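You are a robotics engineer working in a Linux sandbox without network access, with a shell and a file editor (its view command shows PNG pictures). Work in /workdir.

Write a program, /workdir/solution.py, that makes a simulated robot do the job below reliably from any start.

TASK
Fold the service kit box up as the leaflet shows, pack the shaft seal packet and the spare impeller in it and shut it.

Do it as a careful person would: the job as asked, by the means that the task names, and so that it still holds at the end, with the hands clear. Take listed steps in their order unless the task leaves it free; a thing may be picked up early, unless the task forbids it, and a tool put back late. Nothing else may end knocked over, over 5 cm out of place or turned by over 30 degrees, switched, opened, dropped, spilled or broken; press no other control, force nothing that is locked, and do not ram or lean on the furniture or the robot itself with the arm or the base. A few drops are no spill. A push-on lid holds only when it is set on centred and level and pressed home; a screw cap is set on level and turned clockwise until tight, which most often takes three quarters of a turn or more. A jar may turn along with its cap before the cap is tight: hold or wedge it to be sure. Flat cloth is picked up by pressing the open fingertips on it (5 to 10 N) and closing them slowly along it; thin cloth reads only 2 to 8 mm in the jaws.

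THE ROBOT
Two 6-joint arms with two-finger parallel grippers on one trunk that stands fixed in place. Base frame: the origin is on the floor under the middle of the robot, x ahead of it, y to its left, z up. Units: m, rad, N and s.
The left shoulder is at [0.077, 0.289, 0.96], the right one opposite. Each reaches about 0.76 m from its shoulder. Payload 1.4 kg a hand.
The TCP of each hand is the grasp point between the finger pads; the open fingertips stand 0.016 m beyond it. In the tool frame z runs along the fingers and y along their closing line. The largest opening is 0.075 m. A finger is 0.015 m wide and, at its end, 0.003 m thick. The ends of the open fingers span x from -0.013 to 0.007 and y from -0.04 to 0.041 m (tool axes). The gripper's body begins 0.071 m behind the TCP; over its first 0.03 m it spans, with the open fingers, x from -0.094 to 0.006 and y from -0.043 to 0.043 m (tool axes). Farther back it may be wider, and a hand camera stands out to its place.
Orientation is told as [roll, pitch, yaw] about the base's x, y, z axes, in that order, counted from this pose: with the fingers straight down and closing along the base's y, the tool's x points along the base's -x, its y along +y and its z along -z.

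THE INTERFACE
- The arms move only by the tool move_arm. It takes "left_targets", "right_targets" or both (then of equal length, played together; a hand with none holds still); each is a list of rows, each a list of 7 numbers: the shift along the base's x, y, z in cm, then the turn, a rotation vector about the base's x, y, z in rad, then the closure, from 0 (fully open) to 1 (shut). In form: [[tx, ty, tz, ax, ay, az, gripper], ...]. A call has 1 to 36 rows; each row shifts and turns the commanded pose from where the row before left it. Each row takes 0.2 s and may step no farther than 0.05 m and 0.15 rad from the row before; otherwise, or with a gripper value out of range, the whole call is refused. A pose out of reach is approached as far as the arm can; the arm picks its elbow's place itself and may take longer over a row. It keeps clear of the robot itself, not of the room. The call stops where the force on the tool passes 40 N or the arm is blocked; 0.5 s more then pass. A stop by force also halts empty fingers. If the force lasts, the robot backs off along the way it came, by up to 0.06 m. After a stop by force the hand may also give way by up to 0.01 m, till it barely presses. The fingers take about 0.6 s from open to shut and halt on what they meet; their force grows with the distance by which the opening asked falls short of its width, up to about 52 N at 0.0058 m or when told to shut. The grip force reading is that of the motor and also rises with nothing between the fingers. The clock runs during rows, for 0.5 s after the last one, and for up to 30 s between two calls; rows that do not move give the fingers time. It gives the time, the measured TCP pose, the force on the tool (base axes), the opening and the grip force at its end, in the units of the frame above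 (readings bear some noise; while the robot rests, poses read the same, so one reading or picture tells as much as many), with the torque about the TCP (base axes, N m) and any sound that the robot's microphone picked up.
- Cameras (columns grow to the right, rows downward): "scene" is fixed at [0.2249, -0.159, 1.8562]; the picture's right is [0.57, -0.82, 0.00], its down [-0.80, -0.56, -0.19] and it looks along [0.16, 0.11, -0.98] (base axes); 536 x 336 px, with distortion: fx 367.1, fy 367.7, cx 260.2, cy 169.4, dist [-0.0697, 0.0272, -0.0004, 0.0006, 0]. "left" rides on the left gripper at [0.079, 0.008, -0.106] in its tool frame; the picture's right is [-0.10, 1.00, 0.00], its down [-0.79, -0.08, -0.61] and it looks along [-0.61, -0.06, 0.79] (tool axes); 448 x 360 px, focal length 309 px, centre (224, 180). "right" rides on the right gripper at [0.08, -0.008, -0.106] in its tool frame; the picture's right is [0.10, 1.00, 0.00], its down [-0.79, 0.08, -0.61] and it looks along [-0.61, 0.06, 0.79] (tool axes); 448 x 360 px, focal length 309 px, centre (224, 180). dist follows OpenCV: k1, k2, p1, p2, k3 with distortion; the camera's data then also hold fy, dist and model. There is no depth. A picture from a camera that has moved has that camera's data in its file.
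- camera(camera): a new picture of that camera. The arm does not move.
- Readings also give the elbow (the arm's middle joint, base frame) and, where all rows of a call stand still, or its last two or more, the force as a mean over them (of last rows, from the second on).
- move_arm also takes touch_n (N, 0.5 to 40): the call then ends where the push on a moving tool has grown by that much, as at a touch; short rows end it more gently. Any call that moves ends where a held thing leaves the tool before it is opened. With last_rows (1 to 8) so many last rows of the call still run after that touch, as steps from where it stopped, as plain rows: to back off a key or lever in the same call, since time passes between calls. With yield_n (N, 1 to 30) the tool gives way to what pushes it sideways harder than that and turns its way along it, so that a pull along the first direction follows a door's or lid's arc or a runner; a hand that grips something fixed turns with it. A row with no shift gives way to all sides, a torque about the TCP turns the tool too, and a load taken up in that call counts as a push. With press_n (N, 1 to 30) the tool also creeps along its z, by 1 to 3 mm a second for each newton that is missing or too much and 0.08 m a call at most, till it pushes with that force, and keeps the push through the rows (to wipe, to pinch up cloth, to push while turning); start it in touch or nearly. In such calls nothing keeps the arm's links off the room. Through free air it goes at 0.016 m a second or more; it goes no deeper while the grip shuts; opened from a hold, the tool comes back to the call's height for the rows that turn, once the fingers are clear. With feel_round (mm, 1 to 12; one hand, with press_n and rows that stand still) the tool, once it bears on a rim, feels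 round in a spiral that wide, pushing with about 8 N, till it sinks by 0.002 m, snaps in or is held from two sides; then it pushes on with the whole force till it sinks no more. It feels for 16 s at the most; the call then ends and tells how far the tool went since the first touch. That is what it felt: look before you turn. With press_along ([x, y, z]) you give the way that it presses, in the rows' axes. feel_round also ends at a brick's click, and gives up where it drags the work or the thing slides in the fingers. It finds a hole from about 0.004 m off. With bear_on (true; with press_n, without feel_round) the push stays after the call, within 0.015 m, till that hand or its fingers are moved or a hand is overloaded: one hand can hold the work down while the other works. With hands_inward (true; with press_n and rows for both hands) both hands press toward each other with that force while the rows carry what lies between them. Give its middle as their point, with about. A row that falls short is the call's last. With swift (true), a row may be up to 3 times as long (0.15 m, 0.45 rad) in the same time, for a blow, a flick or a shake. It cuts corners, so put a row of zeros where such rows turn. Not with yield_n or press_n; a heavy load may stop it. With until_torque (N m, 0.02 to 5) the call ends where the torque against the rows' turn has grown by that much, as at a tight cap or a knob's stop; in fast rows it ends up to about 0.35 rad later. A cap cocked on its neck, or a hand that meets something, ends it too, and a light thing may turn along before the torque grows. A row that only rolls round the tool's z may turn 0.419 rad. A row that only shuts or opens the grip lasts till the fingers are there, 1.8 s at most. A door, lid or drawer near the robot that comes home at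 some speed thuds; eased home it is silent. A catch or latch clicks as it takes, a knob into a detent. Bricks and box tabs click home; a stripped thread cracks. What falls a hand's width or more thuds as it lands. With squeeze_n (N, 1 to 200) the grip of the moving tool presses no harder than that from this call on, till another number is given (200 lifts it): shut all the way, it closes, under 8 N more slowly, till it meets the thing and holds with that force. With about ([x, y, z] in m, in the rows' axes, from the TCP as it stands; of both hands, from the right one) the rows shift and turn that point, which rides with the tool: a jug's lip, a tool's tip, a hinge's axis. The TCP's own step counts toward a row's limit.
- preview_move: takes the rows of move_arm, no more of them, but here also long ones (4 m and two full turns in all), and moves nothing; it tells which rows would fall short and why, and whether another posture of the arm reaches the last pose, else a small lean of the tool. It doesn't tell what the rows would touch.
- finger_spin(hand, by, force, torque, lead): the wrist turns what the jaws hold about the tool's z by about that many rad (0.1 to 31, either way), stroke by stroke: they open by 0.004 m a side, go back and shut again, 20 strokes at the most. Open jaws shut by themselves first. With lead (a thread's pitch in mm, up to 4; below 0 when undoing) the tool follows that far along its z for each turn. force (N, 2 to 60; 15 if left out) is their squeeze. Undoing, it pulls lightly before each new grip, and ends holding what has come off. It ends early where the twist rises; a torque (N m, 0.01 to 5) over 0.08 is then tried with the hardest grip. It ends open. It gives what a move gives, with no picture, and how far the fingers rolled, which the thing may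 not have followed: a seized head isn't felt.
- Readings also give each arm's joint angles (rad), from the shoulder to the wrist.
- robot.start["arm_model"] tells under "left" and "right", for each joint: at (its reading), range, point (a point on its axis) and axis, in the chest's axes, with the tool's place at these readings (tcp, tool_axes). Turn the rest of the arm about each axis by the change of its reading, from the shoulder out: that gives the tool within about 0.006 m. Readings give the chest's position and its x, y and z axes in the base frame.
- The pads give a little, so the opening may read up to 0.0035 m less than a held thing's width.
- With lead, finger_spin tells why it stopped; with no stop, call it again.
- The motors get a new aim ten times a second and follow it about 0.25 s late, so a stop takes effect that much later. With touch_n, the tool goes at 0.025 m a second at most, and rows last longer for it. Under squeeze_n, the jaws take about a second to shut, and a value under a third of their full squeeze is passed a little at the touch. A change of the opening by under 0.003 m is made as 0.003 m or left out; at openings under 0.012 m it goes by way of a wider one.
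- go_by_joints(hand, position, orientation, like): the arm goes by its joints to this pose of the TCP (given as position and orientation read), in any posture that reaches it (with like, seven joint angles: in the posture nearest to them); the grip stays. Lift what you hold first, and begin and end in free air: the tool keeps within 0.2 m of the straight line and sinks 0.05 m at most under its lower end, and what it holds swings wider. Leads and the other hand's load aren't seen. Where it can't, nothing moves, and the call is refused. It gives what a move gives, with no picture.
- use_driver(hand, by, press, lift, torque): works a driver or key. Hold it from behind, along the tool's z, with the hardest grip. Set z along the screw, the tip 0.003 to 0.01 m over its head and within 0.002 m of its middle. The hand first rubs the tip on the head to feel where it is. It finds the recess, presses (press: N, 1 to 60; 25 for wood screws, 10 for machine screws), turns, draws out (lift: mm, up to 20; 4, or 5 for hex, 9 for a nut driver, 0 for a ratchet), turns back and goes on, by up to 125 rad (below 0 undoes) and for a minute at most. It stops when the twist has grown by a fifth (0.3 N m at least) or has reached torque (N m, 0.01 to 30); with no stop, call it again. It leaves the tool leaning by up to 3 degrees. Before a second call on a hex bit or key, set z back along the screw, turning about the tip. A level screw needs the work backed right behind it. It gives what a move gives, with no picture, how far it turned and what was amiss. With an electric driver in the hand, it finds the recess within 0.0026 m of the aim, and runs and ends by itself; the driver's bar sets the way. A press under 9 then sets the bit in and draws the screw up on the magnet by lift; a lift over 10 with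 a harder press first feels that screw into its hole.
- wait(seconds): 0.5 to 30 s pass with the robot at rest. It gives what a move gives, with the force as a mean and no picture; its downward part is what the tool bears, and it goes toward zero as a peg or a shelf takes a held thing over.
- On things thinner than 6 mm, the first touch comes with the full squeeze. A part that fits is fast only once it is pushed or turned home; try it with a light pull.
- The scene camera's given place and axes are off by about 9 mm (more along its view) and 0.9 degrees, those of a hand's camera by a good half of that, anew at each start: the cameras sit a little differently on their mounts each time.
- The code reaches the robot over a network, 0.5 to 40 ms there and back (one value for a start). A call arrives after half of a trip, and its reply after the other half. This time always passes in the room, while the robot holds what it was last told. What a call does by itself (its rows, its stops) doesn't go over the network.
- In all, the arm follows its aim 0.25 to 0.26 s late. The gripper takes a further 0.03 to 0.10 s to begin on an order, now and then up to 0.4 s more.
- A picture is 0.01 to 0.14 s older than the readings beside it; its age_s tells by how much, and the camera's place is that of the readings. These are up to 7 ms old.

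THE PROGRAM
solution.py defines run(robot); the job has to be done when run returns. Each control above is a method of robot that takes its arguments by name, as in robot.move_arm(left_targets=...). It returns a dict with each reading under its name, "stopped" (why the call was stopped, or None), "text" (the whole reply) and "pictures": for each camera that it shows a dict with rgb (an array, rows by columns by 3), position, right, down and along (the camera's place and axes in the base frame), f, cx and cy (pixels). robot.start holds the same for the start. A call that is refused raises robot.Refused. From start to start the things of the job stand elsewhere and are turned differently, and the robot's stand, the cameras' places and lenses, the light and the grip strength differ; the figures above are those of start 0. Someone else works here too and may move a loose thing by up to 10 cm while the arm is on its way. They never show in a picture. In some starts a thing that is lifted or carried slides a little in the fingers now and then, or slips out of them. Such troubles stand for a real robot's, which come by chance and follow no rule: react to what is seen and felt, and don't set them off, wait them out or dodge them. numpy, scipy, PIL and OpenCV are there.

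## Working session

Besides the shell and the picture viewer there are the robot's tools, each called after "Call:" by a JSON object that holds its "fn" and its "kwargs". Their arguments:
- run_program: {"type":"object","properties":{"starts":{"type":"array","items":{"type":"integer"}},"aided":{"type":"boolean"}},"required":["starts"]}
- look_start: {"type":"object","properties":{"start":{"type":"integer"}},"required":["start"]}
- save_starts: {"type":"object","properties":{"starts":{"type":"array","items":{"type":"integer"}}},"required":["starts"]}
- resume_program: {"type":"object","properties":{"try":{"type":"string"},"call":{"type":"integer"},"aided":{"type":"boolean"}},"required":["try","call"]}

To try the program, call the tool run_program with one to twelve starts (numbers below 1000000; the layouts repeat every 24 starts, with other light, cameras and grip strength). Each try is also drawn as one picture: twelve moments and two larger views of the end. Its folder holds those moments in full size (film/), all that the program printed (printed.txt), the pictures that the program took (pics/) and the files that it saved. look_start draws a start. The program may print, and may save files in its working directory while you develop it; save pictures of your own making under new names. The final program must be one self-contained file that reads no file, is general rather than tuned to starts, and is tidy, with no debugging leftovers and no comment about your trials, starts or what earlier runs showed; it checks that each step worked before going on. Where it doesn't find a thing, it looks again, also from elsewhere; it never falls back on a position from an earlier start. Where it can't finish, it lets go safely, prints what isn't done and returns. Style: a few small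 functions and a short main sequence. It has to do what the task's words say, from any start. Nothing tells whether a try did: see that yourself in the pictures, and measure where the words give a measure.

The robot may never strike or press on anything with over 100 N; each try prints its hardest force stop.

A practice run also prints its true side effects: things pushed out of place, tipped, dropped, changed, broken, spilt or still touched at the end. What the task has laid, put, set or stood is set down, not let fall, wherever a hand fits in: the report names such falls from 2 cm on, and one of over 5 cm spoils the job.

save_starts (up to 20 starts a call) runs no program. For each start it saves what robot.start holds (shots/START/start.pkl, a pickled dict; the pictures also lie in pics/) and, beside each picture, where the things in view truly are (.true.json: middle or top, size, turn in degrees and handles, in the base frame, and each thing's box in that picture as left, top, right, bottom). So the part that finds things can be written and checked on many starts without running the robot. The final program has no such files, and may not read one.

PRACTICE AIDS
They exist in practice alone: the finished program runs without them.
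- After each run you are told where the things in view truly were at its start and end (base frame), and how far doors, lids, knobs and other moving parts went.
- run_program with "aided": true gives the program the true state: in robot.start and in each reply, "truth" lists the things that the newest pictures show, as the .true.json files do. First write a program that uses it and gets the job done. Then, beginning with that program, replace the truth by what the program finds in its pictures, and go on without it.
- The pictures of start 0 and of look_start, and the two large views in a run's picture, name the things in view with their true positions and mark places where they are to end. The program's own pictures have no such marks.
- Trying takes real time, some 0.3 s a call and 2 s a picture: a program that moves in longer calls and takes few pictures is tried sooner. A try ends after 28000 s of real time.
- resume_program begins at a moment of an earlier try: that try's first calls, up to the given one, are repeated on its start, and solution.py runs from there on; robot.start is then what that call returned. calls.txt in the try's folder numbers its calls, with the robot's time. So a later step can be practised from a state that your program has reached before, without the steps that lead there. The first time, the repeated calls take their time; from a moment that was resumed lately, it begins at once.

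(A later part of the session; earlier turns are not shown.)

Call:
{"fn": "run_program", "kwargs": {"starts": [77,20,11,18,21,4,23,8], "aided": true}}

```text
start 77: the program ran to its end; ended at 1198 s after 589 calls; force stops 0; side effects: none; picture: runs/113_start77/film.png
truly, at the start (base frame, m): service kit box middle [0.399, 0.084, 0.741], turned 22.0 degrees; shaft seal packet middle [0.713, 0.063, 0.749], turned -166.0 degrees; service kit box inside top [0.398, 0.086, 0.743], turned 22.0 degrees; spare impeller middle [0.543, -0.14, 0.748], turned 6.0 degrees; service kit box back wall middle [0.36, 0.18, 0.741], turned to -0.0 degrees (shut 90.0, open 0.0); service kit box lid middle [0.323, 0.271, 0.741], turned to 0.0 degrees (shut 90.0, open 0.0); service kit box left back ear middle [0.256, 0.137, 0.741], turned to 0.0 degrees (shut 90.0, open 0.0); service kit box left lid wing middle [0.227, 0.235, 0.741], turned to 0.0 degrees (shut 90.0, open 0.0); service kit box right back ear middle [0.465, 0.222, 0.741], turned to 0.0 degrees (shut 90.0, open 0.0); service kit box right lid wing middle [0.417, 0.312, 0.741], turned to 0.0 degrees (shut 90.0, open 0.0); service kit box left side middle [0.294, 0.042, 0.741], turned to -0.0 degrees (shut 90.0, open 0.0); service kit box lid flap middle [0.288, 0.357, 0.741], turned to 0.0 degrees (shut 90.0, open 0.0); service kit box right side middle [0.504, 0.127, 0.741], turned to -0.0 degrees (shut 90.0, open 0.0); service kit box front wall middle [0.438, -0.011, 0.741], turned to -0.0 degrees (shut 90.0, open 0.0); service kit box left front ear middle [0.333, -0.053, 0.741], turned to -0.0 degrees (shut 90.0, open 0.0); leaflet middle [0.541, 0.438, 0.873], turned -33.0 degrees
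truly, at the end (base frame, m): leaflet middle [0.541, 0.438, 0.873], turned -33.0 degrees; service kit box back wall middle [0.414, 0.103, 0.768], turned to 87.7 degrees (shut 90.0, open 0.0); service kit box wall top middle [0.411, -0.049, 0.795], turned to 87.3 degrees (shut 90.0, open 0.0); service kit box left lid wing middle [0.332, 0.03, 0.775], turned to 95.7 degrees (shut 90.0, open 0.0); service kit box front wall middle [0.411, -0.052, 0.768], turned to 89.5 degrees (shut 90.0, open 0.0); service kit box lid middle [0.412, 0.032, 0.795], turned to 92.0 degrees (shut 90.0, open 0.0); service kit box left side middle [0.326, 0.027, 0.768], turned to 91.4 degrees (shut 90.0, open 0.0); service kit box inner wall middle [0.411, -0.045, 0.769], turned to 91.9 degrees (shut 90.0, open 0.0); service kit box lid flap middle [0.411, -0.04, 0.773], turned to 87.7 degrees (shut 90.0, open 0.0); service kit box right side middle [0.499, 0.023, 0.768], turned to 89.7 degrees (shut 90.0, open 0.0)
truly, parts that move: service kit box back wall turns from 90 (shut) to 0 (open) degrees: -0 at the start, -1.9 to 90.5 on the way, 87.7 at the end; service kit box lid turns from 90 (shut) to 0 (open) degrees: 0 at the start, -0.3 to 93.8 on the way, 92 at the end; service kit box left back ear turns from 90 (shut) to 0 (open) degrees: 0 at the start, -71.8 to 146.2 on the way, 89.5 at the end; service kit box left lid wing turns from 90 (shut) to 0 (open) degrees: 0 at the start, 0 to 165.2 on the way, 95.7 at the end; service kit box right back ear turns from 90 (shut) to 0 (open) degrees: 0 at the start, -68.6 to 138.9 on the way, 89.5 at the end; service kit box right lid wing turns from 90 (shut) to 0 (open) degrees: 0 at the start, 0 to 164.8 on the way, 133.1 at the end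; service kit box left side turns from 90 (shut) to 0 (open) degrees: -0 at the start, -0 to 159 on the way, 91.4 at the end; service kit box lid flap turns from 90 (shut) to 0 (open) degrees: 0 at the start, 0 to 112 on the way, 87.7 at the end

start 20: the program ran to its end; ended at 409 s after 250 calls; force stops 0; side effects: kit box lid is still touched; kit box right side is still touched; picture: runs/113_start20/film.png
truly, at the start (base frame, m): service kit box middle [0.52, 0.179, 0.741], turned 33.0 degrees; shaft seal packet middle [0.563, -0.173, 0.749], turned 131.0 degrees; service kit box inside top [0.519, 0.18, 0.743], turned 33.0 degrees; spare impeller middle [0.408, -0.087, 0.748], turned 178.0 degrees; service kit box left back ear middle [0.369, 0.202, 0.741], turned to 0.0 degrees (shut 90.0, open 0.0); service kit box left lid wing middle [0.322, 0.293, 0.741], turned to 0.0 degrees (shut 90.0, open 0.0); service kit box left side middle [0.426, 0.116, 0.741], turned to -0.0 degrees (shut 90.0, open 0.0); service kit box back wall middle [0.463, 0.265, 0.741], turned to -0.0 degrees (shut 90.0, open 0.0); service kit box lid middle [0.41, 0.347, 0.741], turned to -0.0 degrees (shut 90.0, open 0.0); service kit box left front ear middle [0.482, 0.031, 0.741], turned to -0.0 degrees (shut 90.0, open 0.0); service kit box lid flap middle [0.358, 0.425, 0.741], turned to 0.0 degrees (shut 90.0, open 0.0); service kit box right lid wing middle [0.493, 0.406, 0.741], turned to 0.0 degrees (shut 90.0, open 0.0); service kit box front wall middle [0.577, 0.092, 0.741], turned to -0.0 degrees (shut 90.0, open 0.0); service kit box right back ear middle [0.558, 0.326, 0.741], turned to 0.0 degrees (shut 90.0, open 0.0); service kit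 box wall top middle [0.593, 0.067, 0.741], turned to -0.0 degrees (shut 90.0, open 0.0); service kit box right side middle [0.615, 0.241, 0.741], turned to -0.0 degrees (shut 90.0, open 0.0)
truly, at the end (base frame, m): service kit box middle [0.412, 0.074, 0.764], turned 62.0 degrees; shaft seal packet middle [0.516, -0.239, 0.749], turned -176.0 degrees; service kit box inside top [0.411, 0.075, 0.765], turned 62.0 degrees; spare impeller middle [0.416, -0.261, 0.748], turned 147.0 degrees; service kit box right lid wing middle [0.29, 0.264, 0.726], turned to 1.4 degrees (shut 90.0, open 0.0); service kit box lid middle [0.245, 0.173, 0.713], turned to -2.3 degrees (shut 90.0, open 0.0); service kit box right back ear middle [0.373, 0.212, 0.781], turned to -37.3 degrees (shut 90.0, open 0.0); service kit box back wall middle [0.326, 0.125, 0.739], turned to -0.3 degrees (shut 90.0, open 0.0); service kit box left front ear middle [0.442, -0.061, 0.799], turned to -26.2 degrees (shut 90.0, open 0.0); service kit box wall top middle [0.524, 0.009, 0.795], turned to 0.1 degrees (shut 90.0, open 0.0); service kit box inner wall middle [0.549, -0.005, 0.802], turned to 0.1 degrees (shut 90.0, open 0.0); service kit box front wall middle [0.499, 0.024, 0.788], turned to 0.0 degrees (shut 90.0, open 0.0); service kit box right side middle [0.445, 0.149, 0.801], turned to 92.2 degrees (shut 90.0, open 0.0); service kit box left side middle [0.364, -0.001, 0.777], turned to 89.9 degrees (shut 90.0, open 0.0); service kit box left back ear middle [0.275, 0.036, 0.752], turned to -26.2 degrees (shut 90.0, open 0.0); service kit box right front ear middle [0.535, 0.117, 0.826], turned to -37.3 degrees (shut 90.0, open 0.0)
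truly, parts that move: service kit box left back ear turns from 90 (shut) to 0 (open) degrees: 0 at the start, -53.6 to 0.1 on the way, -26.2 at the end; service kit box left lid wing turns from 90 (shut) to 0 (open) degrees: 0 at the start, 0 to 0 on the way, 0 at the end; service kit box left side turns from 90 (shut) to 0 (open) degrees: -0 at the start, -0.2 to 153.4 on the way, 89.9 at the end; service kit box back wall turns from 90 (shut) to 0 (open) degrees: -0 at the start, -6.2 to 0.2 on the way, -0.3 at the end; service kit box lid turns from 90 (shut) to 0 (open) degrees: -0 at the start, -2.9 to 0.1 on the way, -2.3 at the end; service kit box left front ear turns from 90 (shut) to 0 (open) degrees: -0 at the start, -53.7 to 0.4 on the way, -26.2 at the end; service kit box lid flap turns from 90 (shut) to 0 (open) degrees: 0 at the start, 0 to 0.2 on the way, 0.1 at the end; service kit box right lid wing turns from 90 (shut) to 0 (open) degrees: 0 at the start, 0 to 1.5 on the way, 1.4 at the end

start 11: the program ran to its end; ended at 821 s after 434 calls; force stops 2, the hardest at 40 N; side effects: kit box is still touched; kit box roll is still touched; picture: runs/113_start11/film.png
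truly, at the start (base frame, m): service kit box middle [0.321, 0.095, 0.741], turned 35.0 degrees; shaft seal packet middle [0.615, -0.089, 0.749], turned -44.0 degrees; service kit box inside top [0.32, 0.096, 0.743], turned 35.0 degrees; spare impeller middle [0.589, -0.188, 0.748], turned -150.0 degrees; service kit box back wall middle [0.262, 0.179, 0.741], turned to -0.0 degrees (shut 90.0, open 0.0); service kit box right back ear middle [0.354, 0.244, 0.741], turned to 0.0 degrees (shut 90.0, open 0.0); service kit box right side middle [0.414, 0.16, 0.741], turned to -0.0 degrees (shut 90.0, open 0.0); service kit box left back ear middle [0.17, 0.113, 0.741], turned to 0.0 degrees (shut 90.0, open 0.0); service kit box left side middle [0.229, 0.029, 0.741], turned to -0.0 degrees (shut 90.0, open 0.0); service kit box lid middle [0.205, 0.259, 0.741], turned to 0.0 degrees (shut 90.0, open 0.0); service kit box front wall middle [0.381, 0.01, 0.741], turned to -0.0 degrees (shut 90.0, open 0.0); service kit box right lid wing middle [0.287, 0.321, 0.741], turned to 0.0 degrees (shut 90.0, open 0.0); service kit box right front ear middle [0.472, 0.076, 0.741], turned to -0.0 degrees (shut 90.0, open 0.0); service kit box left lid wing middle [0.12, 0.203, 0.741], turned to 0.0 degrees (shut 90.0, open 0.0); service kit box wall top middle [0.398, -0.014, 0.741], turned to -0.0 degrees (shut 90.0, open 0.0); service kit box left front ear middle [0.288, -0.054, 0.741], turned to -0.0 degrees (shut 90.0, open 0.0)
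truly, at the end (base frame, m): service kit box middle [0.383, -0.044, 0.741], turned 26.0 degrees; shaft seal packet middle [0.56, -0.298, 0.749], turned 6.0 degrees; service kit box inside top [0.383, -0.043, 0.743], turned 26.0 degrees; spare impeller middle [0.661, -0.219, 0.748], turned -146.0 degrees; service kit box wall top middle [0.416, -0.11, 0.795], turned to 84.6 degrees (shut 90.0, open 0.0); service kit box back wall middle [0.338, 0.048, 0.742], turned to 0.4 degrees (shut 90.0, open 0.0); service kit box inner wall middle [0.414, -0.107, 0.769], turned to 94.6 degrees (shut 90.0, open 0.0); service kit box front wall middle [0.417, -0.113, 0.768], turned to 89.5 degrees (shut 90.0, open 0.0); service kit box left front ear middle [0.364, -0.135, 0.768], turned to 89.6 degrees (shut 90.0, open 0.0); service kit box right front ear middle [0.467, -0.085, 0.768], turned to 89.6 degrees (shut 90.0, open 0.0); service kit box left back ear middle [0.25, 0.001, 0.768], turned to -27.1 degrees (shut 90.0, open 0.0); service kit box left side middle [0.306, -0.082, 0.768], turned to 89.8 degrees (shut 90.0, open 0.0); service kit box right back ear middle [0.431, 0.089, 0.768], turned to -31.2 degrees (shut 90.0, open 0.0); service kit box right side middle [0.461, -0.006, 0.768], turned to 89.9 degrees (shut 90.0, open 0.0); service kit box lid middle [0.294, 0.136, 0.742], turned to -0.5 degrees (shut 90.0, open 0.0); service kit box left lid wing middle [0.201, 0.094, 0.742], turned to 0.1 degrees (shut 90.0, open 0.0)
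truly, parts that move: service kit box back wall turns from 90 (shut) to 0 (open) degrees: -0 at the start, -1.8 to 0.5 on the way, 0.4 at the end; service kit box right back ear turns from 90 (shut) to 0 (open) degrees: 0 at the start, -63.1 to 0.3 on the way, -31.2 at the end; service kit box right side turns from 90 (shut) to 0 (open) degrees: -0 at the start, -0 to 156.3 on the way, 89.9 at the end; service kit box left back ear turns from 90 (shut) to 0 (open) degrees: 0 at the start, -56.2 to 0.2 on the way, -27.1 at the end; service kit box left side turns from 90 (shut) to 0 (open) degrees: -0 at the start, -0 to 154.2 on the way, 89.8 at the end; service kit box lid turns from 90 (shut) to 0 (open) degrees: 0 at the start, -0.5 to 1.4 on the way, -0.5 at the end; service kit box front wall turns from 90 (shut) to 0 (open) degrees: -0 at the start, -0 to 90.5 on the way, 89.5 at the end; service kit box right lid wing turns from 90 (shut) to 0 (open) degrees: 0 at the start, 0 to 0.2 on the way, 0.1 at the end

start 18: the program ran to its end; ended at 835 s after 384 calls; force stops 0; side effects: kit box lid is still touched; picture: runs/113_start18/film.png
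truly, at the start (base frame, m): service kit box middle [0.305, 0.233, 0.741], turned 27.0 degrees; shaft seal packet middle [0.545, 0.174, 0.749], turned -173.0 degrees; service kit box inside top [0.304, 0.234, 0.743], turned 27.0 degrees; spare impeller middle [0.567, -0.144, 0.748], turned 110.0 degrees; service kit box right side middle [0.405, 0.285, 0.741], turned to -0.0 degrees (shut 90.0, open 0.0); service kit box right back ear middle [0.358, 0.376, 0.741], turned to 0.0 degrees (shut 90.0, open 0.0); service kit box back wall middle [0.257, 0.324, 0.741], turned to -0.0 degrees (shut 90.0, open 0.0); service kit box right front ear middle [0.452, 0.194, 0.741], turned to -0.0 degrees (shut 90.0, open 0.0); service kit box front wall middle [0.352, 0.141, 0.741], turned to -0.0 degrees (shut 90.0, open 0.0); service kit box right lid wing middle [0.301, 0.461, 0.741], turned to 0.0 degrees (shut 90.0, open 0.0); service kit box lid middle [0.212, 0.411, 0.741], turned to 0.0 degrees (shut 90.0, open 0.0); leaflet middle [0.445, 0.536, 0.873], turned -51.0 degrees; service kit box wall top middle [0.366, 0.114, 0.741], turned to -0.0 degrees (shut 90.0, open 0.0); service kit box left side middle [0.204, 0.18, 0.741], turned to -0.0 degrees (shut 90.0, open 0.0); service kit box left back ear middle [0.157, 0.272, 0.741], turned to 0.0 degrees (shut 90.0, open 0.0); service kit box inner wall middle [0.38, 0.088, 0.741], turned to -0.0 degrees (shut 90.0, open 0.0)
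truly, at the end (base frame, m): service kit box middle [0.408, 0.056, 0.742], turned 26.0 degrees; shaft seal packet middle [0.59, -0.248, 0.749], turned 178.0 degrees; service kit box inside top [0.407, 0.058, 0.743], turned 26.0 degrees; spare impeller middle [0.576, -0.164, 0.748], turned 127.0 degrees; service kit box lid middle [0.321, 0.238, 0.741], turned to 0.3 degrees (shut 90.0, open 0.0); service kit box left lid wing middle [0.227, 0.197, 0.742], turned to 0.3 degrees (shut 90.0, open 0.0); service kit box back wall middle [0.363, 0.15, 0.742], turned to -0.4 degrees (shut 90.0, open 0.0); service kit box left back ear middle [0.323, 0.099, 0.768], turned to 86.9 degrees (shut 90.0, open 0.0); service kit box right back ear middle [0.427, 0.149, 0.769], turned to 85.9 degrees (shut 90.0, open 0.0); service kit box lid flap middle [0.28, 0.322, 0.742], turned to 0.3 degrees (shut 90.0, open 0.0); service kit box right lid wing middle [0.411, 0.285, 0.742], turned to 0.3 degrees (shut 90.0, open 0.0); service kit box left side middle [0.329, 0.019, 0.768], turned to 89.6 degrees (shut 90.0, open 0.0); service kit box right side middle [0.486, 0.094, 0.768], turned to 89.1 degrees (shut 90.0, open 0.0); service kit box wall top middle [0.439, -0.01, 0.795], turned to 88.0 degrees (shut 90.0, open 0.0); service kit box front wall middle [0.441, -0.013, 0.768], turned to 89.5 degrees (shut 90.0, open 0.0); leaflet middle [0.445, 0.536, 0.873], turned -51.0 degrees
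truly, parts that move: service kit box right side turns from 90 (shut) to 0 (open) degrees: -0 at the start, -0 to 152.9 on the way, 89.1 at the end; service kit box right back ear turns from 90 (shut) to 0 (open) degrees: 0 at the start, -51.5 to 144.9 on the way, 85.9 at the end; service kit box back wall turns from 90 (shut) to 0 (open) degrees: -0 at the start, -2.9 to 0.2 on the way, -0.4 at the end; service kit box right front ear turns from 90 (shut) to 0 (open) degrees: -0 at the start, -51.5 to 146.6 on the way, 89.6 at the end; service kit box front wall turns from 90 (shut) to 0 (open) degrees: -0 at the start, -0 to 90.5 on the way, 89.5 at the end; service kit box right lid wing turns from 90 (shut) to 0 (open) degrees: 0 at the start, 0 to 0.4 on the way, 0.3 at the end; service kit box lid turns from 90 (shut) to 0 (open) degrees: 0 at the start, -0.2 to 2.4 on the way, 0.3 at the end; service kit box wall top turns from 90 (shut) to 0 (open) degrees: -0 at the start, -0.1 to 98.4 on the way, 88 at the end

start 21: the program ran to its end; ended at 749 s after 361 calls; force stops 0; side effects: kit box lid is still touched; picture: runs/113_start21/film.png
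truly, at the start (base frame, m): service kit box middle [0.501, 0.055, 0.741], turned 19.0 degrees; shaft seal packet middle [0.767, -0.179, 0.749], turned -83.0 degrees; service kit box inside top [0.5, 0.056, 0.743], turned 19.0 degrees; spare impeller middle [0.632, -0.221, 0.748], turned -42.0 degrees; service kit box lid flap middle [0.407, 0.334, 0.741], turned to 0.0 degrees (shut 90.0, open 0.0); service kit box left front ear middle [0.426, -0.079, 0.741], turned to -0.0 degrees (shut 90.0, open 0.0); service kit box lid middle [0.436, 0.245, 0.741], turned to 0.0 degrees (shut 90.0, open 0.0); service kit box left side middle [0.393, 0.018, 0.741], turned to -0.0 degrees (shut 90.0, open 0.0); service kit box left lid wing middle [0.339, 0.216, 0.741], turned to 0.0 degrees (shut 90.0, open 0.0); service kit box right lid wing middle [0.532, 0.281, 0.741], turned to 0.0 degrees (shut 90.0, open 0.0); service kit box inner wall middle [0.552, -0.1, 0.741], turned to -0.0 degrees (shut 90.0, open 0.0); service kit box wall top middle [0.543, -0.072, 0.741], turned to -0.0 degrees (shut 90.0, open 0.0); service kit box front wall middle [0.534, -0.043, 0.741], turned to -0.0 degrees (shut 90.0, open 0.0); service kit box left back ear middle [0.361, 0.116, 0.741], turned to 0.0 degrees (shut 90.0, open 0.0); service kit box back wall middle [0.468, 0.152, 0.741], turned to -0.0 degrees (shut 90.0, open 0.0); service kit box right back ear middle [0.575, 0.188, 0.741], turned to 0.0 degrees (shut 90.0, open 0.0)
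truly, at the end (base frame, m): service kit box middle [0.408, 0.067, 0.742], turned 27.0 degrees; shaft seal packet middle [0.767, -0.179, 0.749], turned -83.0 degrees; service kit box inside top [0.407, 0.068, 0.743], turned 27.0 degrees; spare impeller middle [0.632, -0.221, 0.748], turned -42.0 degrees; service kit box lid middle [0.316, 0.245, 0.741], turned to 0.3 degrees (shut 90.0, open 0.0); service kit box left lid wing middle [0.223, 0.201, 0.742], turned to 0.3 degrees (shut 90.0, open 0.0); service kit box back wall middle [0.361, 0.158, 0.742], turned to -0.4 degrees (shut 90.0, open 0.0); service kit box left back ear middle [0.323, 0.106, 0.769], turned to 87.8 degrees (shut 90.0, open 0.0); service kit box lid flap middle [0.273, 0.327, 0.749], turned to 18.7 degrees (shut 90.0, open 0.0); service kit box right back ear middle [0.424, 0.161, 0.769], turned to 84.5 degrees (shut 90.0, open 0.0); service kit box right lid wing middle [0.405, 0.295, 0.742], turned to 0.2 degrees (shut 90.0, open 0.0); service kit box left side middle [0.331, 0.027, 0.768], turned to 89.1 degrees (shut 90.0, open 0.0); service kit box right side middle [0.485, 0.107, 0.768], turned to 89.0 degrees (shut 90.0, open 0.0); service kit box inner wall middle [0.44, 0.005, 0.769], turned to 92.3 degrees (shut 90.0, open 0.0); service kit box wall top middle [0.442, 0.001, 0.795], turned to 86.9 degrees (shut 90.0, open 0.0); service kit box front wall middle [0.444, -0.002, 0.768], turned to 89.5 degrees (shut 90.0, open 0.0)
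truly, parts that move: service kit box lid flap turns from 90 (shut) to 0 (open) degrees: 0 at the start, 0 to 40.4 on the way, 18.7 at the end; service kit box left front ear turns from 90 (shut) to 0 (open) degrees: -0 at the start, -49.2 to 148.3 on the way, 89.6 at the end; service kit box lid turns from 90 (shut) to 0 (open) degrees: 0 at the start, -0.1 to 2.3 on the way, 0.3 at the end; service kit box left side turns from 90 (shut) to 0 (open) degrees: -0 at the start, -0 to 152.2 on the way, 89.1 at the end; service kit box left lid wing turns from 90 (shut) to 0 (open) degrees: 0 at the start, 0 to 0.5 on the way, 0.3 at the end; service kit box right lid wing turns from 90 (shut) to 0 (open) degrees: 0 at the start, 0 to 0.2 on the way, 0.2 at the end; service kit box inner wall turns from 90 (shut) to 0 (open) degrees: -0 at the start, -1.6 to 110.5 on the way, 92.3 at the end; service kit box wall top turns from 90 (shut) to 0 (open) degrees: -0 at the start, -0.9 to 98.5 on the way, 86.9 at the end

start 4: the program ran to its end; ended at 1171 s after 537 calls; force stops 0; side effects: kit box left side is still touched; picture: runs/113_start4/film.png
truly, at the start (base frame, m): service kit box middle [0.439, 0.086, 0.741], turned 70.0 degrees; shaft seal packet middle [0.528, -0.173, 0.749], turned 122.0 degrees; service kit box inside top [0.437, 0.086, 0.743], turned 70.0 degrees; spare impeller middle [0.729, -0.173, 0.748], turned -75.0 degrees; service kit box back wall middle [0.342, 0.121, 0.741], turned to -0.0 degrees (shut 90.0, open 0.0); service kit box right back ear middle [0.381, 0.227, 0.741], turned to 0.0 degrees (shut 90.0, open 0.0); service kit box right lid wing middle [0.281, 0.252, 0.741], turned to 0.0 degrees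 (shut 90.0, open 0.0); service kit box lid middle [0.25, 0.154, 0.741], turned to -0.0 degrees (shut 90.0, open 0.0); service kit box right side middle [0.477, 0.192, 0.741], turned to -0.0 degrees (shut 90.0, open 0.0); service kit box left back ear middle [0.304, 0.014, 0.741], turned to 0.0 degrees (shut 90.0, open 0.0); service kit box left lid wing middle [0.212, 0.059, 0.741], turned to 0.0 degrees (shut 90.0, open 0.0); service kit box lid flap middle [0.162, 0.186, 0.741], turned to -0.0 degrees (shut 90.0, open 0.0); service kit box left side middle [0.4, -0.021, 0.741], turned to -0.0 degrees (shut 90.0, open 0.0); service kit box front wall middle [0.536, 0.05, 0.741], turned to -0.0 degrees (shut 90.0, open 0.0); service kit box right front ear middle [0.574, 0.157, 0.741], turned to -0.0 degrees (shut 90.0, open 0.0); service kit box wall top middle [0.564, 0.04, 0.741], turned to -0.0 degrees (shut 90.0, open 0.0)
truly, at the end (base frame, m): service kit box middle [0.408, 0.026, 0.741], turned 16.0 degrees; shaft seal packet middle [0.557, -0.214, 0.749], turned -168.0 degrees; service kit box inside top [0.408, 0.028, 0.743], turned 16.0 degrees; spare impeller middle [0.729, -0.173, 0.748], turned -75.0 degrees; service kit box left side middle [0.325, 0.003, 0.768], turned to 90.0 degrees (shut 90.0, open 0.0); service kit box lid flap middle [0.346, 0.246, 0.871], turned to 51.0 degrees (shut 90.0, open 0.0); service kit box left back ear middle [0.333, 0.082, 0.768], turned to 87.5 degrees (shut 90.0, open 0.0); service kit box wall top middle [0.428, -0.045, 0.795], turned to 84.2 degrees (shut 90.0, open 0.0); service kit box front wall middle [0.429, -0.048, 0.768], turned to 89.5 degrees (shut 90.0, open 0.0); service kit box lid middle [0.359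, 0.199, 0.799], turned to 38.1 degrees (shut 90.0, open 0.0); service kit box left lid wing middle [0.285, 0.166, 0.815], turned to 95.0 degrees (shut 90.0, open 0.0); service kit box right lid wing middle [0.438, 0.209, 0.815], turned to 99.5 degrees (shut 90.0, open 0.0); service kit box back wall middle [0.38, 0.125, 0.745], turned to 6.9 degrees (shut 90.0, open 0.0); service kit box right side middle [0.492, 0.05, 0.768], turned to 89.2 degrees (shut 90.0, open 0.0); service kit box right back ear middle [0.443, 0.118, 0.768], turned to 79.1 degrees (shut 90.0, open 0.0); leaflet middle [0.651, 0.378, 0.873], turned -28.0 degrees
truly, parts that move: service kit box back wall turns from 90 (shut) to 0 (open) degrees: -0 at the start, -1.8 to 28.8 on the way, 6.9 at the end; service kit box right back ear turns from 90 (shut) to 0 (open) degrees: 0 at the start, -50.3 to 134.2 on the way, 79.1 at the end; service kit box right lid wing turns from 90 (shut) to 0 (open) degrees: 0 at the start, 0 to 172 on the way, 99.5 at the end; service kit box lid turns from 90 (shut) to 0 (open) degrees: -0 at the start, -0.2 to 77 on the way, 38.1 at the end; service kit box right side turns from 90 (shut) to 0 (open) degrees: -0 at the start, -0 to 152.6 on the way, 89.2 at the end; service kit box left back ear turns from 90 (shut) to 0 (open) degrees: 0 at the start, -62.5 to 148.2 on the way, 87.5 at the end; service kit box left lid wing turns from 90 (shut) to 0 (open) degrees: 0 at the start, 0 to 164 on the way, 95 at the end; service kit box lid flap turns from 90 (shut) to 0 (open) degrees: -0 at the start, -0 to 90.6 on the way, 51 at the end

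start 23: the program ran to its end; ended at 1222 s after 601 calls; force stops 0; side effects: none; picture: runs/113_start23/film.png
truly, at the start (base frame, m): service kit box middle [0.429, 0.195, 0.741], turned -17.0 degrees; shaft seal packet middle [0.627, -0.139, 0.749], turned 103.0 degrees; service kit box inside top [0.43, 0.196, 0.743], turned -17.0 degrees; spare impeller middle [0.365, -0.23, 0.748], turned 148.0 degrees; service kit box left lid wing middle [0.391, 0.42, 0.741], turned to 0.0 degrees (shut 90.0, open 0.0); service kit box lid flap middle [0.515, 0.477, 0.741], turned to 0.0 degrees (shut 90.0, open 0.0); service kit box left back ear middle [0.351, 0.325, 0.741], turned to 0.0 degrees (shut 90.0, open 0.0); service kit box lid middle [0.488, 0.387, 0.741], turned to 0.0 degrees (shut 90.0, open 0.0); service kit box inner wall middle [0.382, 0.039, 0.741], turned to -0.0 degrees (shut 90.0, open 0.0); service kit box back wall middle [0.459, 0.293, 0.741], turned to -0.0 degrees (shut 90.0, open 0.0); service kit box wall top middle [0.391, 0.067, 0.741], turned to -0.0 degrees (shut 90.0, open 0.0); service kit box left side middle [0.321, 0.227, 0.741], turned to -0.0 degrees (shut 90.0, open 0.0); service kit box front wall middle [0.4, 0.096, 0.741], turned to -0.0 degrees (shut 90.0, open 0.0); service kit box right lid wing middle [0.586, 0.361, 0.741], turned to 0.0 degrees (shut 90.0, open 0.0); service kit box left front ear middle [0.292, 0.129, 0.741], turned to -0.0 degrees (shut 90.0, open 0.0); service kit box right front ear middle [0.508, 0.064, 0.741], turned to -0.0 degrees (shut 90.0, open 0.0)
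truly, at the end (base frame, m): service kit box middle [0.424, 0.039, 0.741], turned 11.0 degrees; shaft seal packet middle [0.457, 0.047, 0.752], turned 13.0 degrees; service kit box inside top [0.424, 0.041, 0.743], turned 11.0 degrees; spare impeller middle [0.386, 0.032, 0.751], turned 146.0 degrees; service kit box left back ear middle [0.354, 0.1, 0.768], turned to 89.5 degrees (shut 90.0, open 0.0); service kit box back wall middle [0.409, 0.115, 0.768], turned to 87.8 degrees (shut 90.0, open 0.0); service kit box right back ear middle [0.466, 0.122, 0.768], turned to 89.7 degrees (shut 90.0, open 0.0); service kit box lid middle [0.423, 0.046, 0.791], turned to 94.8 degrees (shut 90.0, open 0.0); service kit box wall top middle [0.438, -0.033, 0.795], turned to 84.3 degrees (shut 90.0, open 0.0); service kit box left lid wing middle [0.344, 0.028, 0.771], turned to 93.2 degrees (shut 90.0, open 0.0); service kit box left side middle [0.339, 0.022, 0.768], turned to 89.9 degrees (shut 90.0, open 0.0); service kit box front wall middle [0.439, -0.036, 0.768], turned to 89.5 degrees (shut 90.0, open 0.0); service kit box inner wall middle [0.437, -0.029, 0.769], turned to 95.2 degrees (shut 90.0, open 0.0); service kit box lid flap middle [0.436, -0.025, 0.766], turned to 84.7 degrees (shut 90.0, open 0.0); service kit box right lid wing middle [0.502, 0.059, 0.771], turned to 95.4 degrees (shut 90.0, open 0.0); service kit box right side middle [0.509, 0.056, 0.768], turned to 89.7 degrees (shut 90.0, open 0.0)
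truly, parts that move: service kit box left lid wing turns from 90 (shut) to 0 (open) degrees: 0 at the start, 0 to 161.1 on the way, 93.2 at the end; service kit box lid flap turns from 90 (shut) to 0 (open) degrees: 0 at the start, 0 to 102.8 on the way, 84.7 at the end; service kit box left back ear turns from 90 (shut) to 0 (open) degrees: 0 at the start, -51.3 to 148.2 on the way, 89.5 at the end; service kit box lid turns from 90 (shut) to 0 (open) degrees: 0 at the start, -0.5 to 94.8 on the way, 94.8 at the end; service kit box inner wall turns from 90 (shut) to 0 (open) degrees: -0 at the start, -0.2 to 103.8 on the way, 95.2 at the end; service kit box back wall turns from 90 (shut) to 0 (open) degrees: -0 at the start, -1.5 to 90.5 on the way, 87.8 at the end; service kit box wall top turns from 90 (shut) to 0 (open) degrees: -0 at the start, -0.3 to 98.4 on the way, 84.3 at the end; service kit box left side turns from 90 (shut) to 0 (open) degrees: -0 at the start, -0 to 152.8 on the way, 89.9 at the end

start 8: the program ran to its end; ended at 529 s after 275 calls; force stops 0; side effects: none; picture: runs/113_start8/film.png
truly, at the start (base frame, m): service kit box middle [0.388, 0.226, 0.741], turned 28.0 degrees; shaft seal packet middle [0.597, 0.011, 0.749], turned 83.0 degrees; service kit box inside top [0.387, 0.227, 0.743], turned 28.0 degrees; spare impeller middle [0.521, -0.056, 0.748], turned 74.0 degrees; service kit box left side middle [0.288, 0.172, 0.741], turned to -0.0 degrees (shut 90.0, open 0.0); service kit box left back ear middle [0.24, 0.263, 0.741], turned to 0.0 degrees (shut 90.0, open 0.0); service kit box back wall middle [0.34, 0.317, 0.741], turned to -0.0 degrees (shut 90.0, open 0.0); service kit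 box left front ear middle [0.337, 0.082, 0.741], turned to -0.0 degrees (shut 90.0, open 0.0); service kit box front wall middle [0.437, 0.135, 0.741], turned to -0.0 degrees (shut 90.0, open 0.0); service kit box wall top middle [0.451, 0.108, 0.741], turned to -0.0 degrees (shut 90.0, open 0.0); service kit box right side middle [0.488, 0.279, 0.741], turned to -0.0 degrees (shut 90.0, open 0.0); service kit box left lid wing middle [0.202, 0.358, 0.741], turned to 0.0 degrees (shut 90.0, open 0.0); service kit box lid middle [0.293, 0.403, 0.741], turned to 0.0 degrees (shut 90.0, open 0.0); service kit box right back ear middle [0.44, 0.369, 0.741], turned to 0.0 degrees (shut 90.0, open 0.0); service kit box inner wall middle [0.465, 0.082, 0.741], turned to -0.0 degrees (shut 90.0, open 0.0); service kit box right front ear middle [0.536, 0.188, 0.741], turned to -0.0 degrees (shut 90.0, open 0.0)
truly, at the end (base frame, m): service kit box middle [0.414, 0.066, 0.741], turned 27.0 degrees; shaft seal packet middle [0.595, -0.193, 0.749], turned 84.0 degrees; service kit box inside top [0.413, 0.067, 0.743], turned 27.0 degrees; spare impeller middle [0.626, -0.083, 0.748], turned 75.0 degrees; service kit box back wall middle [0.367, 0.158, 0.742], turned to 0.0 degrees (shut 90.0, open 0.0); service kit box right side middle [0.491, 0.106, 0.768], turned to 89.2 degrees (shut 90.0, open 0.0); service kit box left side middle [0.336, 0.026, 0.768], turned to 87.5 degrees (shut 90.0, open 0.0); service kit box left back ear middle [0.281, 0.111, 0.768], turned to -18.9 degrees (shut 90.0, open 0.0); service kit box right front ear middle [0.499, 0.026, 0.768], turned to 87.6 degrees (shut 90.0, open 0.0); service kit box left front ear middle [0.396, -0.027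, 0.769], turned to 87.7 degrees (shut 90.0, open 0.0); service kit box front wall middle [0.458, -0.021, 0.758], turned to 39.2 degrees (shut 90.0, open 0.0); service kit box inner wall middle [0.474, -0.052, 0.804], turned to 1.3 degrees (shut 90.0, open 0.0); service kit box lid middle [0.322, 0.245, 0.741], turned to -0.0 degrees (shut 90.0, open 0.0); service kit box wall top middle [0.468, -0.04, 0.778], turned to 22.3 degrees (shut 90.0, open 0.0); service kit box right lid wing middle [0.411, 0.295, 0.742], turned to 0.2 degrees (shut 90.0, open 0.0); service kit box left lid wing middle [0.229, 0.201, 0.742], turned to 0.2 degrees (shut 90.0, open 0.0)
truly, parts that move: service kit box left side turns from 90 (shut) to 0 (open) degrees: -0 at the start, -0.1 to 149.7 on the way, 87.5 at the end; service kit box left back ear turns from 90 (shut) to 0 (open) degrees: 0 at the start, -39.9 to 0.2 on the way, -18.9 at the end; service kit box back wall turns from 90 (shut) to 0 (open) degrees: -0 at the start, -3.3 to 0.1 on the way, 0 at the end; service kit box left front ear turns from 90 (shut) to 0 (open) degrees: -0 at the start, -40 to 147.8 on the way, 87.7 at the end; service kit box front wall turns from 90 (shut) to 0 (open) degrees: -0 at the start, -0 to 73.1 on the way, 39.2 at the end; service kit box wall top turns from 90 (shut) to 0 (open) degrees: -0 at the start, -0 to 45.5 on the way, 22.3 at the end; service kit box right side turns from 90 (shut) to 0 (open) degrees: -0 at the start, -0 to 155.4 on the way, 89.2 at the end; service kit box left lid wing turns from 90 (shut) to 0 (open) degrees: 0 at the start, 0 to 0.2 on the way, 0.2 at the end
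```

```bash
cd /workdir; cat > dev/sb.sh <<'E'
#!/bin/bash
# setbacks of a batch
for d in /workdir/runs/$1_*; do echo "--- $(basename $d): $(grep -o '== [a-z]*' $d/log.txt | tail -1)"; grep -E 'SETBACK|Error|   ! ' $d/log.txt | grep -v "heard: click" | sed 's/ l:.*//' | cut -c1-${2:-170} | head -${3:-12}; done
E
cat > dev/sec.sh <<'E'
#!/bin/bash
# sec.sh RUN_startK FROM TO : log lines between two call numbers
awk -v a=$2 -v b=$3 '{n=($1=="!")?$2:$1; if(n+0>0 && n==n+0) c=n} c>=a && c<=b' /workdir/runs/$1/log.txt | sed 's/| est.*//; s/ w[0-9.]* g[0-2] / /; s/ w[0-9.]* g[0-2]$//' | cut -c1-${4:-150}
E
chmod +x dev/*.sh; dev/sb.sh 113
```

```text
--- 113_start11: == 
52 SETBACK the impeller is not in the jaws
   ! 282 ['stopped in row 9 (right hand): the force on the tool passed its limit at 40 N (the readings are from after the stop); the commanded pose is now the measured on
282 SETBACK a move was cut short: stopped in row 9 (right hand): the force on the tool passed its limit at 40 N (the readings are from after the stop); the commanded pose
   ! 285 ['stopped in row 4 (right hand): the held thing left the tool; the commanded pose is now the measured one']
323 SETBACK the front does not stay folded
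   ! 355 ['stopped in row 13 (right hand): the held thing left the tool; the commanded pose is now the measured one']
   ! 365 ['stopped in row 5 (right hand): the held thing left the tool; the commanded pose is now the measured one']
   ! 367 ['stopped in row 1 (right hand): the held thing left the tool; the commanded pose is now the measured one']
   ! 368 ['stopped in row 6 (right hand): the force on the tool passed its limit at 40 N (the readings are from after the stop); the commanded pose is now the measured on
368 SETBACK a move was cut short: stopped in row 6 (right hand): the force on the tool passed its limit at 40 N (the readings are from after the stop); the commanded pose
   ! 409 ['stopped in row 12 (right hand): the held thing left the tool; the commanded pose is now the measured one']
434 SETBACK the tabs did not click
--- 113_start18: == 
   ! 308 ['stopped in row 9 (right hand): the held thing left the tool; the commanded pose is now the measured one']
   ! 363 ['stopped in row 16 (right hand): the arm was blocked (hand on something outside); the commanded pose is now the measured one']
363 SETBACK a move was cut short: stopped in row 16 (right hand): the arm was blocked (hand on something outside); the commanded pose is now the measured one
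   ! 370 ['stopped in row 16 (right hand): the arm was blocked (hand on something outside); the commanded pose is now the measured one']
370 SETBACK a move was cut short: stopped in row 16 (right hand): the arm was blocked (hand on something outside); the commanded pose is now the measured one
   ! 377 ['stopped in row 16 (right hand): the arm was blocked (hand on something outside); the commanded pose is now the measured one']
377 SETBACK a move was cut short: stopped in row 16 (right hand): the arm was blocked (hand on something outside); the commanded pose is now the measured one
   ! 384 ['stopped in row 16 (right hand): the arm was blocked (hand on something outside); the commanded pose is now the measured one']
384 SETBACK a move was cut short: stopped in row 16 (right hand): the arm was blocked (hand on something outside); the commanded pose is now the measured one
--- 113_start20: == 
134 SETBACK the side- does not stay folded
215 SETBACK the box's outline is not to be seen
227 SETBACK the box's outline is not to be seen
240 SETBACK the box's outline is not to be seen
250 SETBACK the box's outline is not to be seen
--- 113_start21: == 
   ! 283 ['stopped in row 1 (right hand): the held thing left the tool; the commanded pose is now the measured one']
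   ! 338 ['stopped in row 10 (right hand): the arm was blocked (hand on something outside); the commanded pose is now the measured one']
338 SETBACK a move was cut short: stopped in row 10 (right hand): the arm was blocked (hand on something outside); the commanded pose is now the measured one
347 SETBACK the box's outline is not to be seen
353 SETBACK the box's outline is not to be seen
   ! 361 ['stopped in row 16 (right hand): the arm was blocked (hand on something outside); the commanded pose is now the measured one']
361 SETBACK a move was cut short: stopped in row 16 (right hand): the arm was blocked (hand on something outside); the commanded pose is now the measured one
--- 113_start23: == shut
37 SETBACK the impeller is not in the jaws
273 SETBACK the box's outline is not to be seen
--- 113_start4: == 
   ! 253 ['stopped in row 4 (right hand): the held thing left the tool; the commanded pose is now the measured one']
   ! 254 ['stopped in row 2 (right hand): the held thing left the tool; the commanded pose is now the measured one']
   ! 255 ['stopped in row 2 (right hand): the held thing left the tool; the commanded pose is now the measured one']
   ! 256 ['stopped in row 2 (right hand): the held thing left the tool; the commanded pose is now the measured one']
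   ! 257 ['stopped in row 2 (right hand): the held thing left the tool; the commanded pose is now the measured one']
   ! 258 ['stopped in row 2 (right hand): the held thing left the tool; the commanded pose is now the measured one']
   ! 309 ['stopped in row 16 (right hand): the arm was blocked (hand on something outside); the commanded pose is now the measured one']
309 SETBACK a move was cut short: stopped in row 16 (right hand): the arm was blocked (hand on something outside); the commanded pose is now the measured one
377 SETBACK a flap could not be lifted
501 SETBACK the back wall does not stay up
511 SETBACK the box's outline is not to be seen
524 SETBACK the box's outline is not to be seen
--- 113_start77: == shut
   ! 282 ['stopped in row 13 (right hand): the held thing left the tool; the commanded pose is now the measured one']
   ! 404 ['right hand out of reach, approached as far as the arm can: row 19 (row 19: the arm would meet the other arm; short by 0.005 m and 0.017 rad)']
--- 113_start8: == 
56 SETBACK the packet could not be closed in on
257 SETBACK the box's outline is not to be seen
263 SETBACK the box's outline is not to be seen
269 SETBACK the box's outline is not to be seen
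275 SETBACK the box's outline is not to be seen
```

```bash
cd /workdir; dev/sec.sh 113_start18 355 364; echo; dev/sec.sh 113_start21 329 354; echo; dev/sec.sh 113_start4 303 318; echo ---8; dev/sec.sh 113_start8 246 264; echo ---20;  dev/sec.sh 113_start20 118 135; dev/sec.sh 113_start20 205 216
```

```text
360 == bm box[406  53 742] 26 t0 s+=89 be+=86 fe+=90 fr=90 ld=1 tp=88 s-=90 be-=87 in=91 fe-=90 
left [ 1.2  0.7 21.9] (0, 180, 6, -28) hold [-40.  165.    6.5] [ 4.2  4.2 -8.1] [-5.7 -5.7 -5.9]
look right 0.88
   ! 363 ['stopped in row 16 (right hand): the arm was blocked (hand on something outside); the commanded pose is now the measured one']
363 SETBACK a move was cut short: stopped in row 16 (right hand): the arm was blocked (hand on something outside); the commanded pose is now the measu
again [405.8  54.2 740. ] 26.259314444280804 0.93
left [ 1.4  0.7 21.9] (0, 180, 6, -28) hold [-40.  165.    6.5] [ 4.2  4.2 -8.1] [-5.7 -5.7 -5.9]
look right 0.86

329 == bm box[408  66 742] 28 t0 fe-=90 ld=1 s-=89 in=92 tp=87 fr=90 be-=88 bk=-1 be+=84 s+=89 fe+=90 
left [ 1.2  0.7 21.9] (0, 180, 6, -28) hold [-40.  165.    6.5] [ 4.2  4.2 -8.1] [-5.7 -5.7 -5.9]
look right 0.9
332 hold r:-47,162,-0 P0,0,-18
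look left 0.83
335 at edge l:2,314,0 P-0,-6,-5
337 lifted l:4,302,29 P-0,-9,-3 fl=40
   ! 338 ['stopped in row 10 (right hand): the arm was blocked (hand on something outside); the commanded pose is now the measured one']
338 SETBACK a move was cut short: stopped in row 10 (right hand): the arm was blocked (hand on something outside); the commanded pose is now the measu
again [414.2  55.5 740. ] 27.838906481900043 0.93
left [ 1.4  0.7 21.9] (0, 180, 6, -28) hold [-40.  165.    6.5] [ 4.2  4.2 -8.1] [-5.7 -5.7 -5.9]
look right 0.4
look right 0.0
347 SETBACK the box's outline is not to be seen l:22,269,188 P0,-0,-2
again [415.3  56.  740. ] 28.249883923764123 0.93
left [ 1.5  0.7 21.4] (0, 180, 12, -18) hold [-40.  165.    6.5] [ 4.2  4.2 -8.1] [-5.7 -5.7 -5.9]
look right 0.0
look right 0.54
353 SETBACK the box's outline is not to be seen l:24,281,188 P0,-0,-2
again [412.7  53.8 740. ] 26.71097567478217 0.93
left [ 1.5  0.8 20.8] (0, 180, 0, -28) hold [-40.  165.    6.5] [ 4.2  4.2 -8.1] [-5.7 -5.7 -5.9]
look right 0.0
look right 0.55

306 == bm box[414  51 742] 25 t0 be+=79 ld=1 s+=89 be-=88 s-=89 fr=90 fe+=90 tp=84 fe-=90 in=95 
left [ 1.2  0.8 21.9] (0, 180, 6, -28) hold [-40.  165.    6.5] [ 4.2  4.2 -8.1] [-5.7 -5.7 -5.9]
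look right 0.76
   ! 309 ['stopped in row 16 (right hand): the arm was blocked (hand on something outside); the commanded pose is now the measured one']
309 SETBACK a move was cut short: stopped in row 16 (right hand): the arm was blocked (hand on something outside); the commanded pose is now the measu
again [414.4  51.9 740. ] 25.72120854008788 0.93
left [ 1.6  0.8 20.8] (0, 180, 0, -28) hold [-40.  165.    6.5] [ 4.2  4.2 -8.1] [-5.7 -5.7 -5.9]
look right 0.88
316 hold r:-46,165,2 P1,0,-19
look left 0.78
---8
248 held r:-13,-72,91 P0,1,-0 fr=73 tp=38 in=7
measure front 40.0 0.91 40
253 == front box[414  66 741] 27 t0 s-=88 be-=-19 fe-=88 fr=39 tp=22 s+=89 be+=-29 in=1 fe+=88 
right [ 1.4 -0.  29.8] (0, 0, 6, 20) hold [ 0.  55.   6.5] [-1.5 -5.7 -8.1] [ 2.1  7.8 -5.9]
look left 0.0
look left 0.0
257 SETBACK the box's outline is not to be seen l:21,3,158 P0,1,1
again [414.6  56.7 740. ] 26.10125382706569 0.96
right [ 1.7 -0.  29.8] (0, 0, 6, 20) hold [ 0.  55.   6.5] [-1.5 -5.7 -8.1] [ 2.1  7.8 -5.9]
look left 0.44
look left 0.0
263 SETBACK the box's outline is not to be seen l:36,51,156 P-0,0,1
again [416.   57.5 740. ] 27.504218168083725 0.95
right [ 1.7 -0.  25.3] (-15, 0, 12, 20) hold [ 0.  55.   6.5] [-1.5 -5.7 -8.1] [ 2.1  7.8 -5.9]
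look left 0.0
look left 0.0
---20
130 held r:-64,-2,0 P6,0,-15
measure side- 25.0 0.81 21
134 SETBACK the side- does not stay folded l:166,223,186 P0,0,-0
again [416.6  76.6 740. ] 60.174321963794924 0.91
right [ 1.5  0.9 30.7] (0, 0, 0, -28) hold [40.  20.   4.2] [-1.5  1.5 -9.8] [-6.9  6.9  2.1]
look left 0.79
206 held l:48,-2,17 P-4,1,-12 be+=-71 s+=159 fe+=-71
measure side+ 85.0 0.94 86
211 == sp box[419  75 742] 61 t0 be-=-26 s-=90 fe-=-26 be+=-37 s+=93 fe+=-37 
right [ 0.7  1.  64.7] (180, 12, 8, 148) hold [ 60. 165.   3.] [  0.   0. -10.] [-5.   8.7  0. ]
look left 0.42
look left 0.53
215 SETBACK the box's outline is not to be seen l:64,167,155 P0,0,-1
again [417.6  80.6 740. ] 61.68697733200928 0.88
right [ 0.8  1.  63.4] (180, 12, 22, 148) hold [ 60. 165.   3.] [  0.   0. -10.] [-5.   8.7  0. ]
look left 0.54
look left 0.57
```

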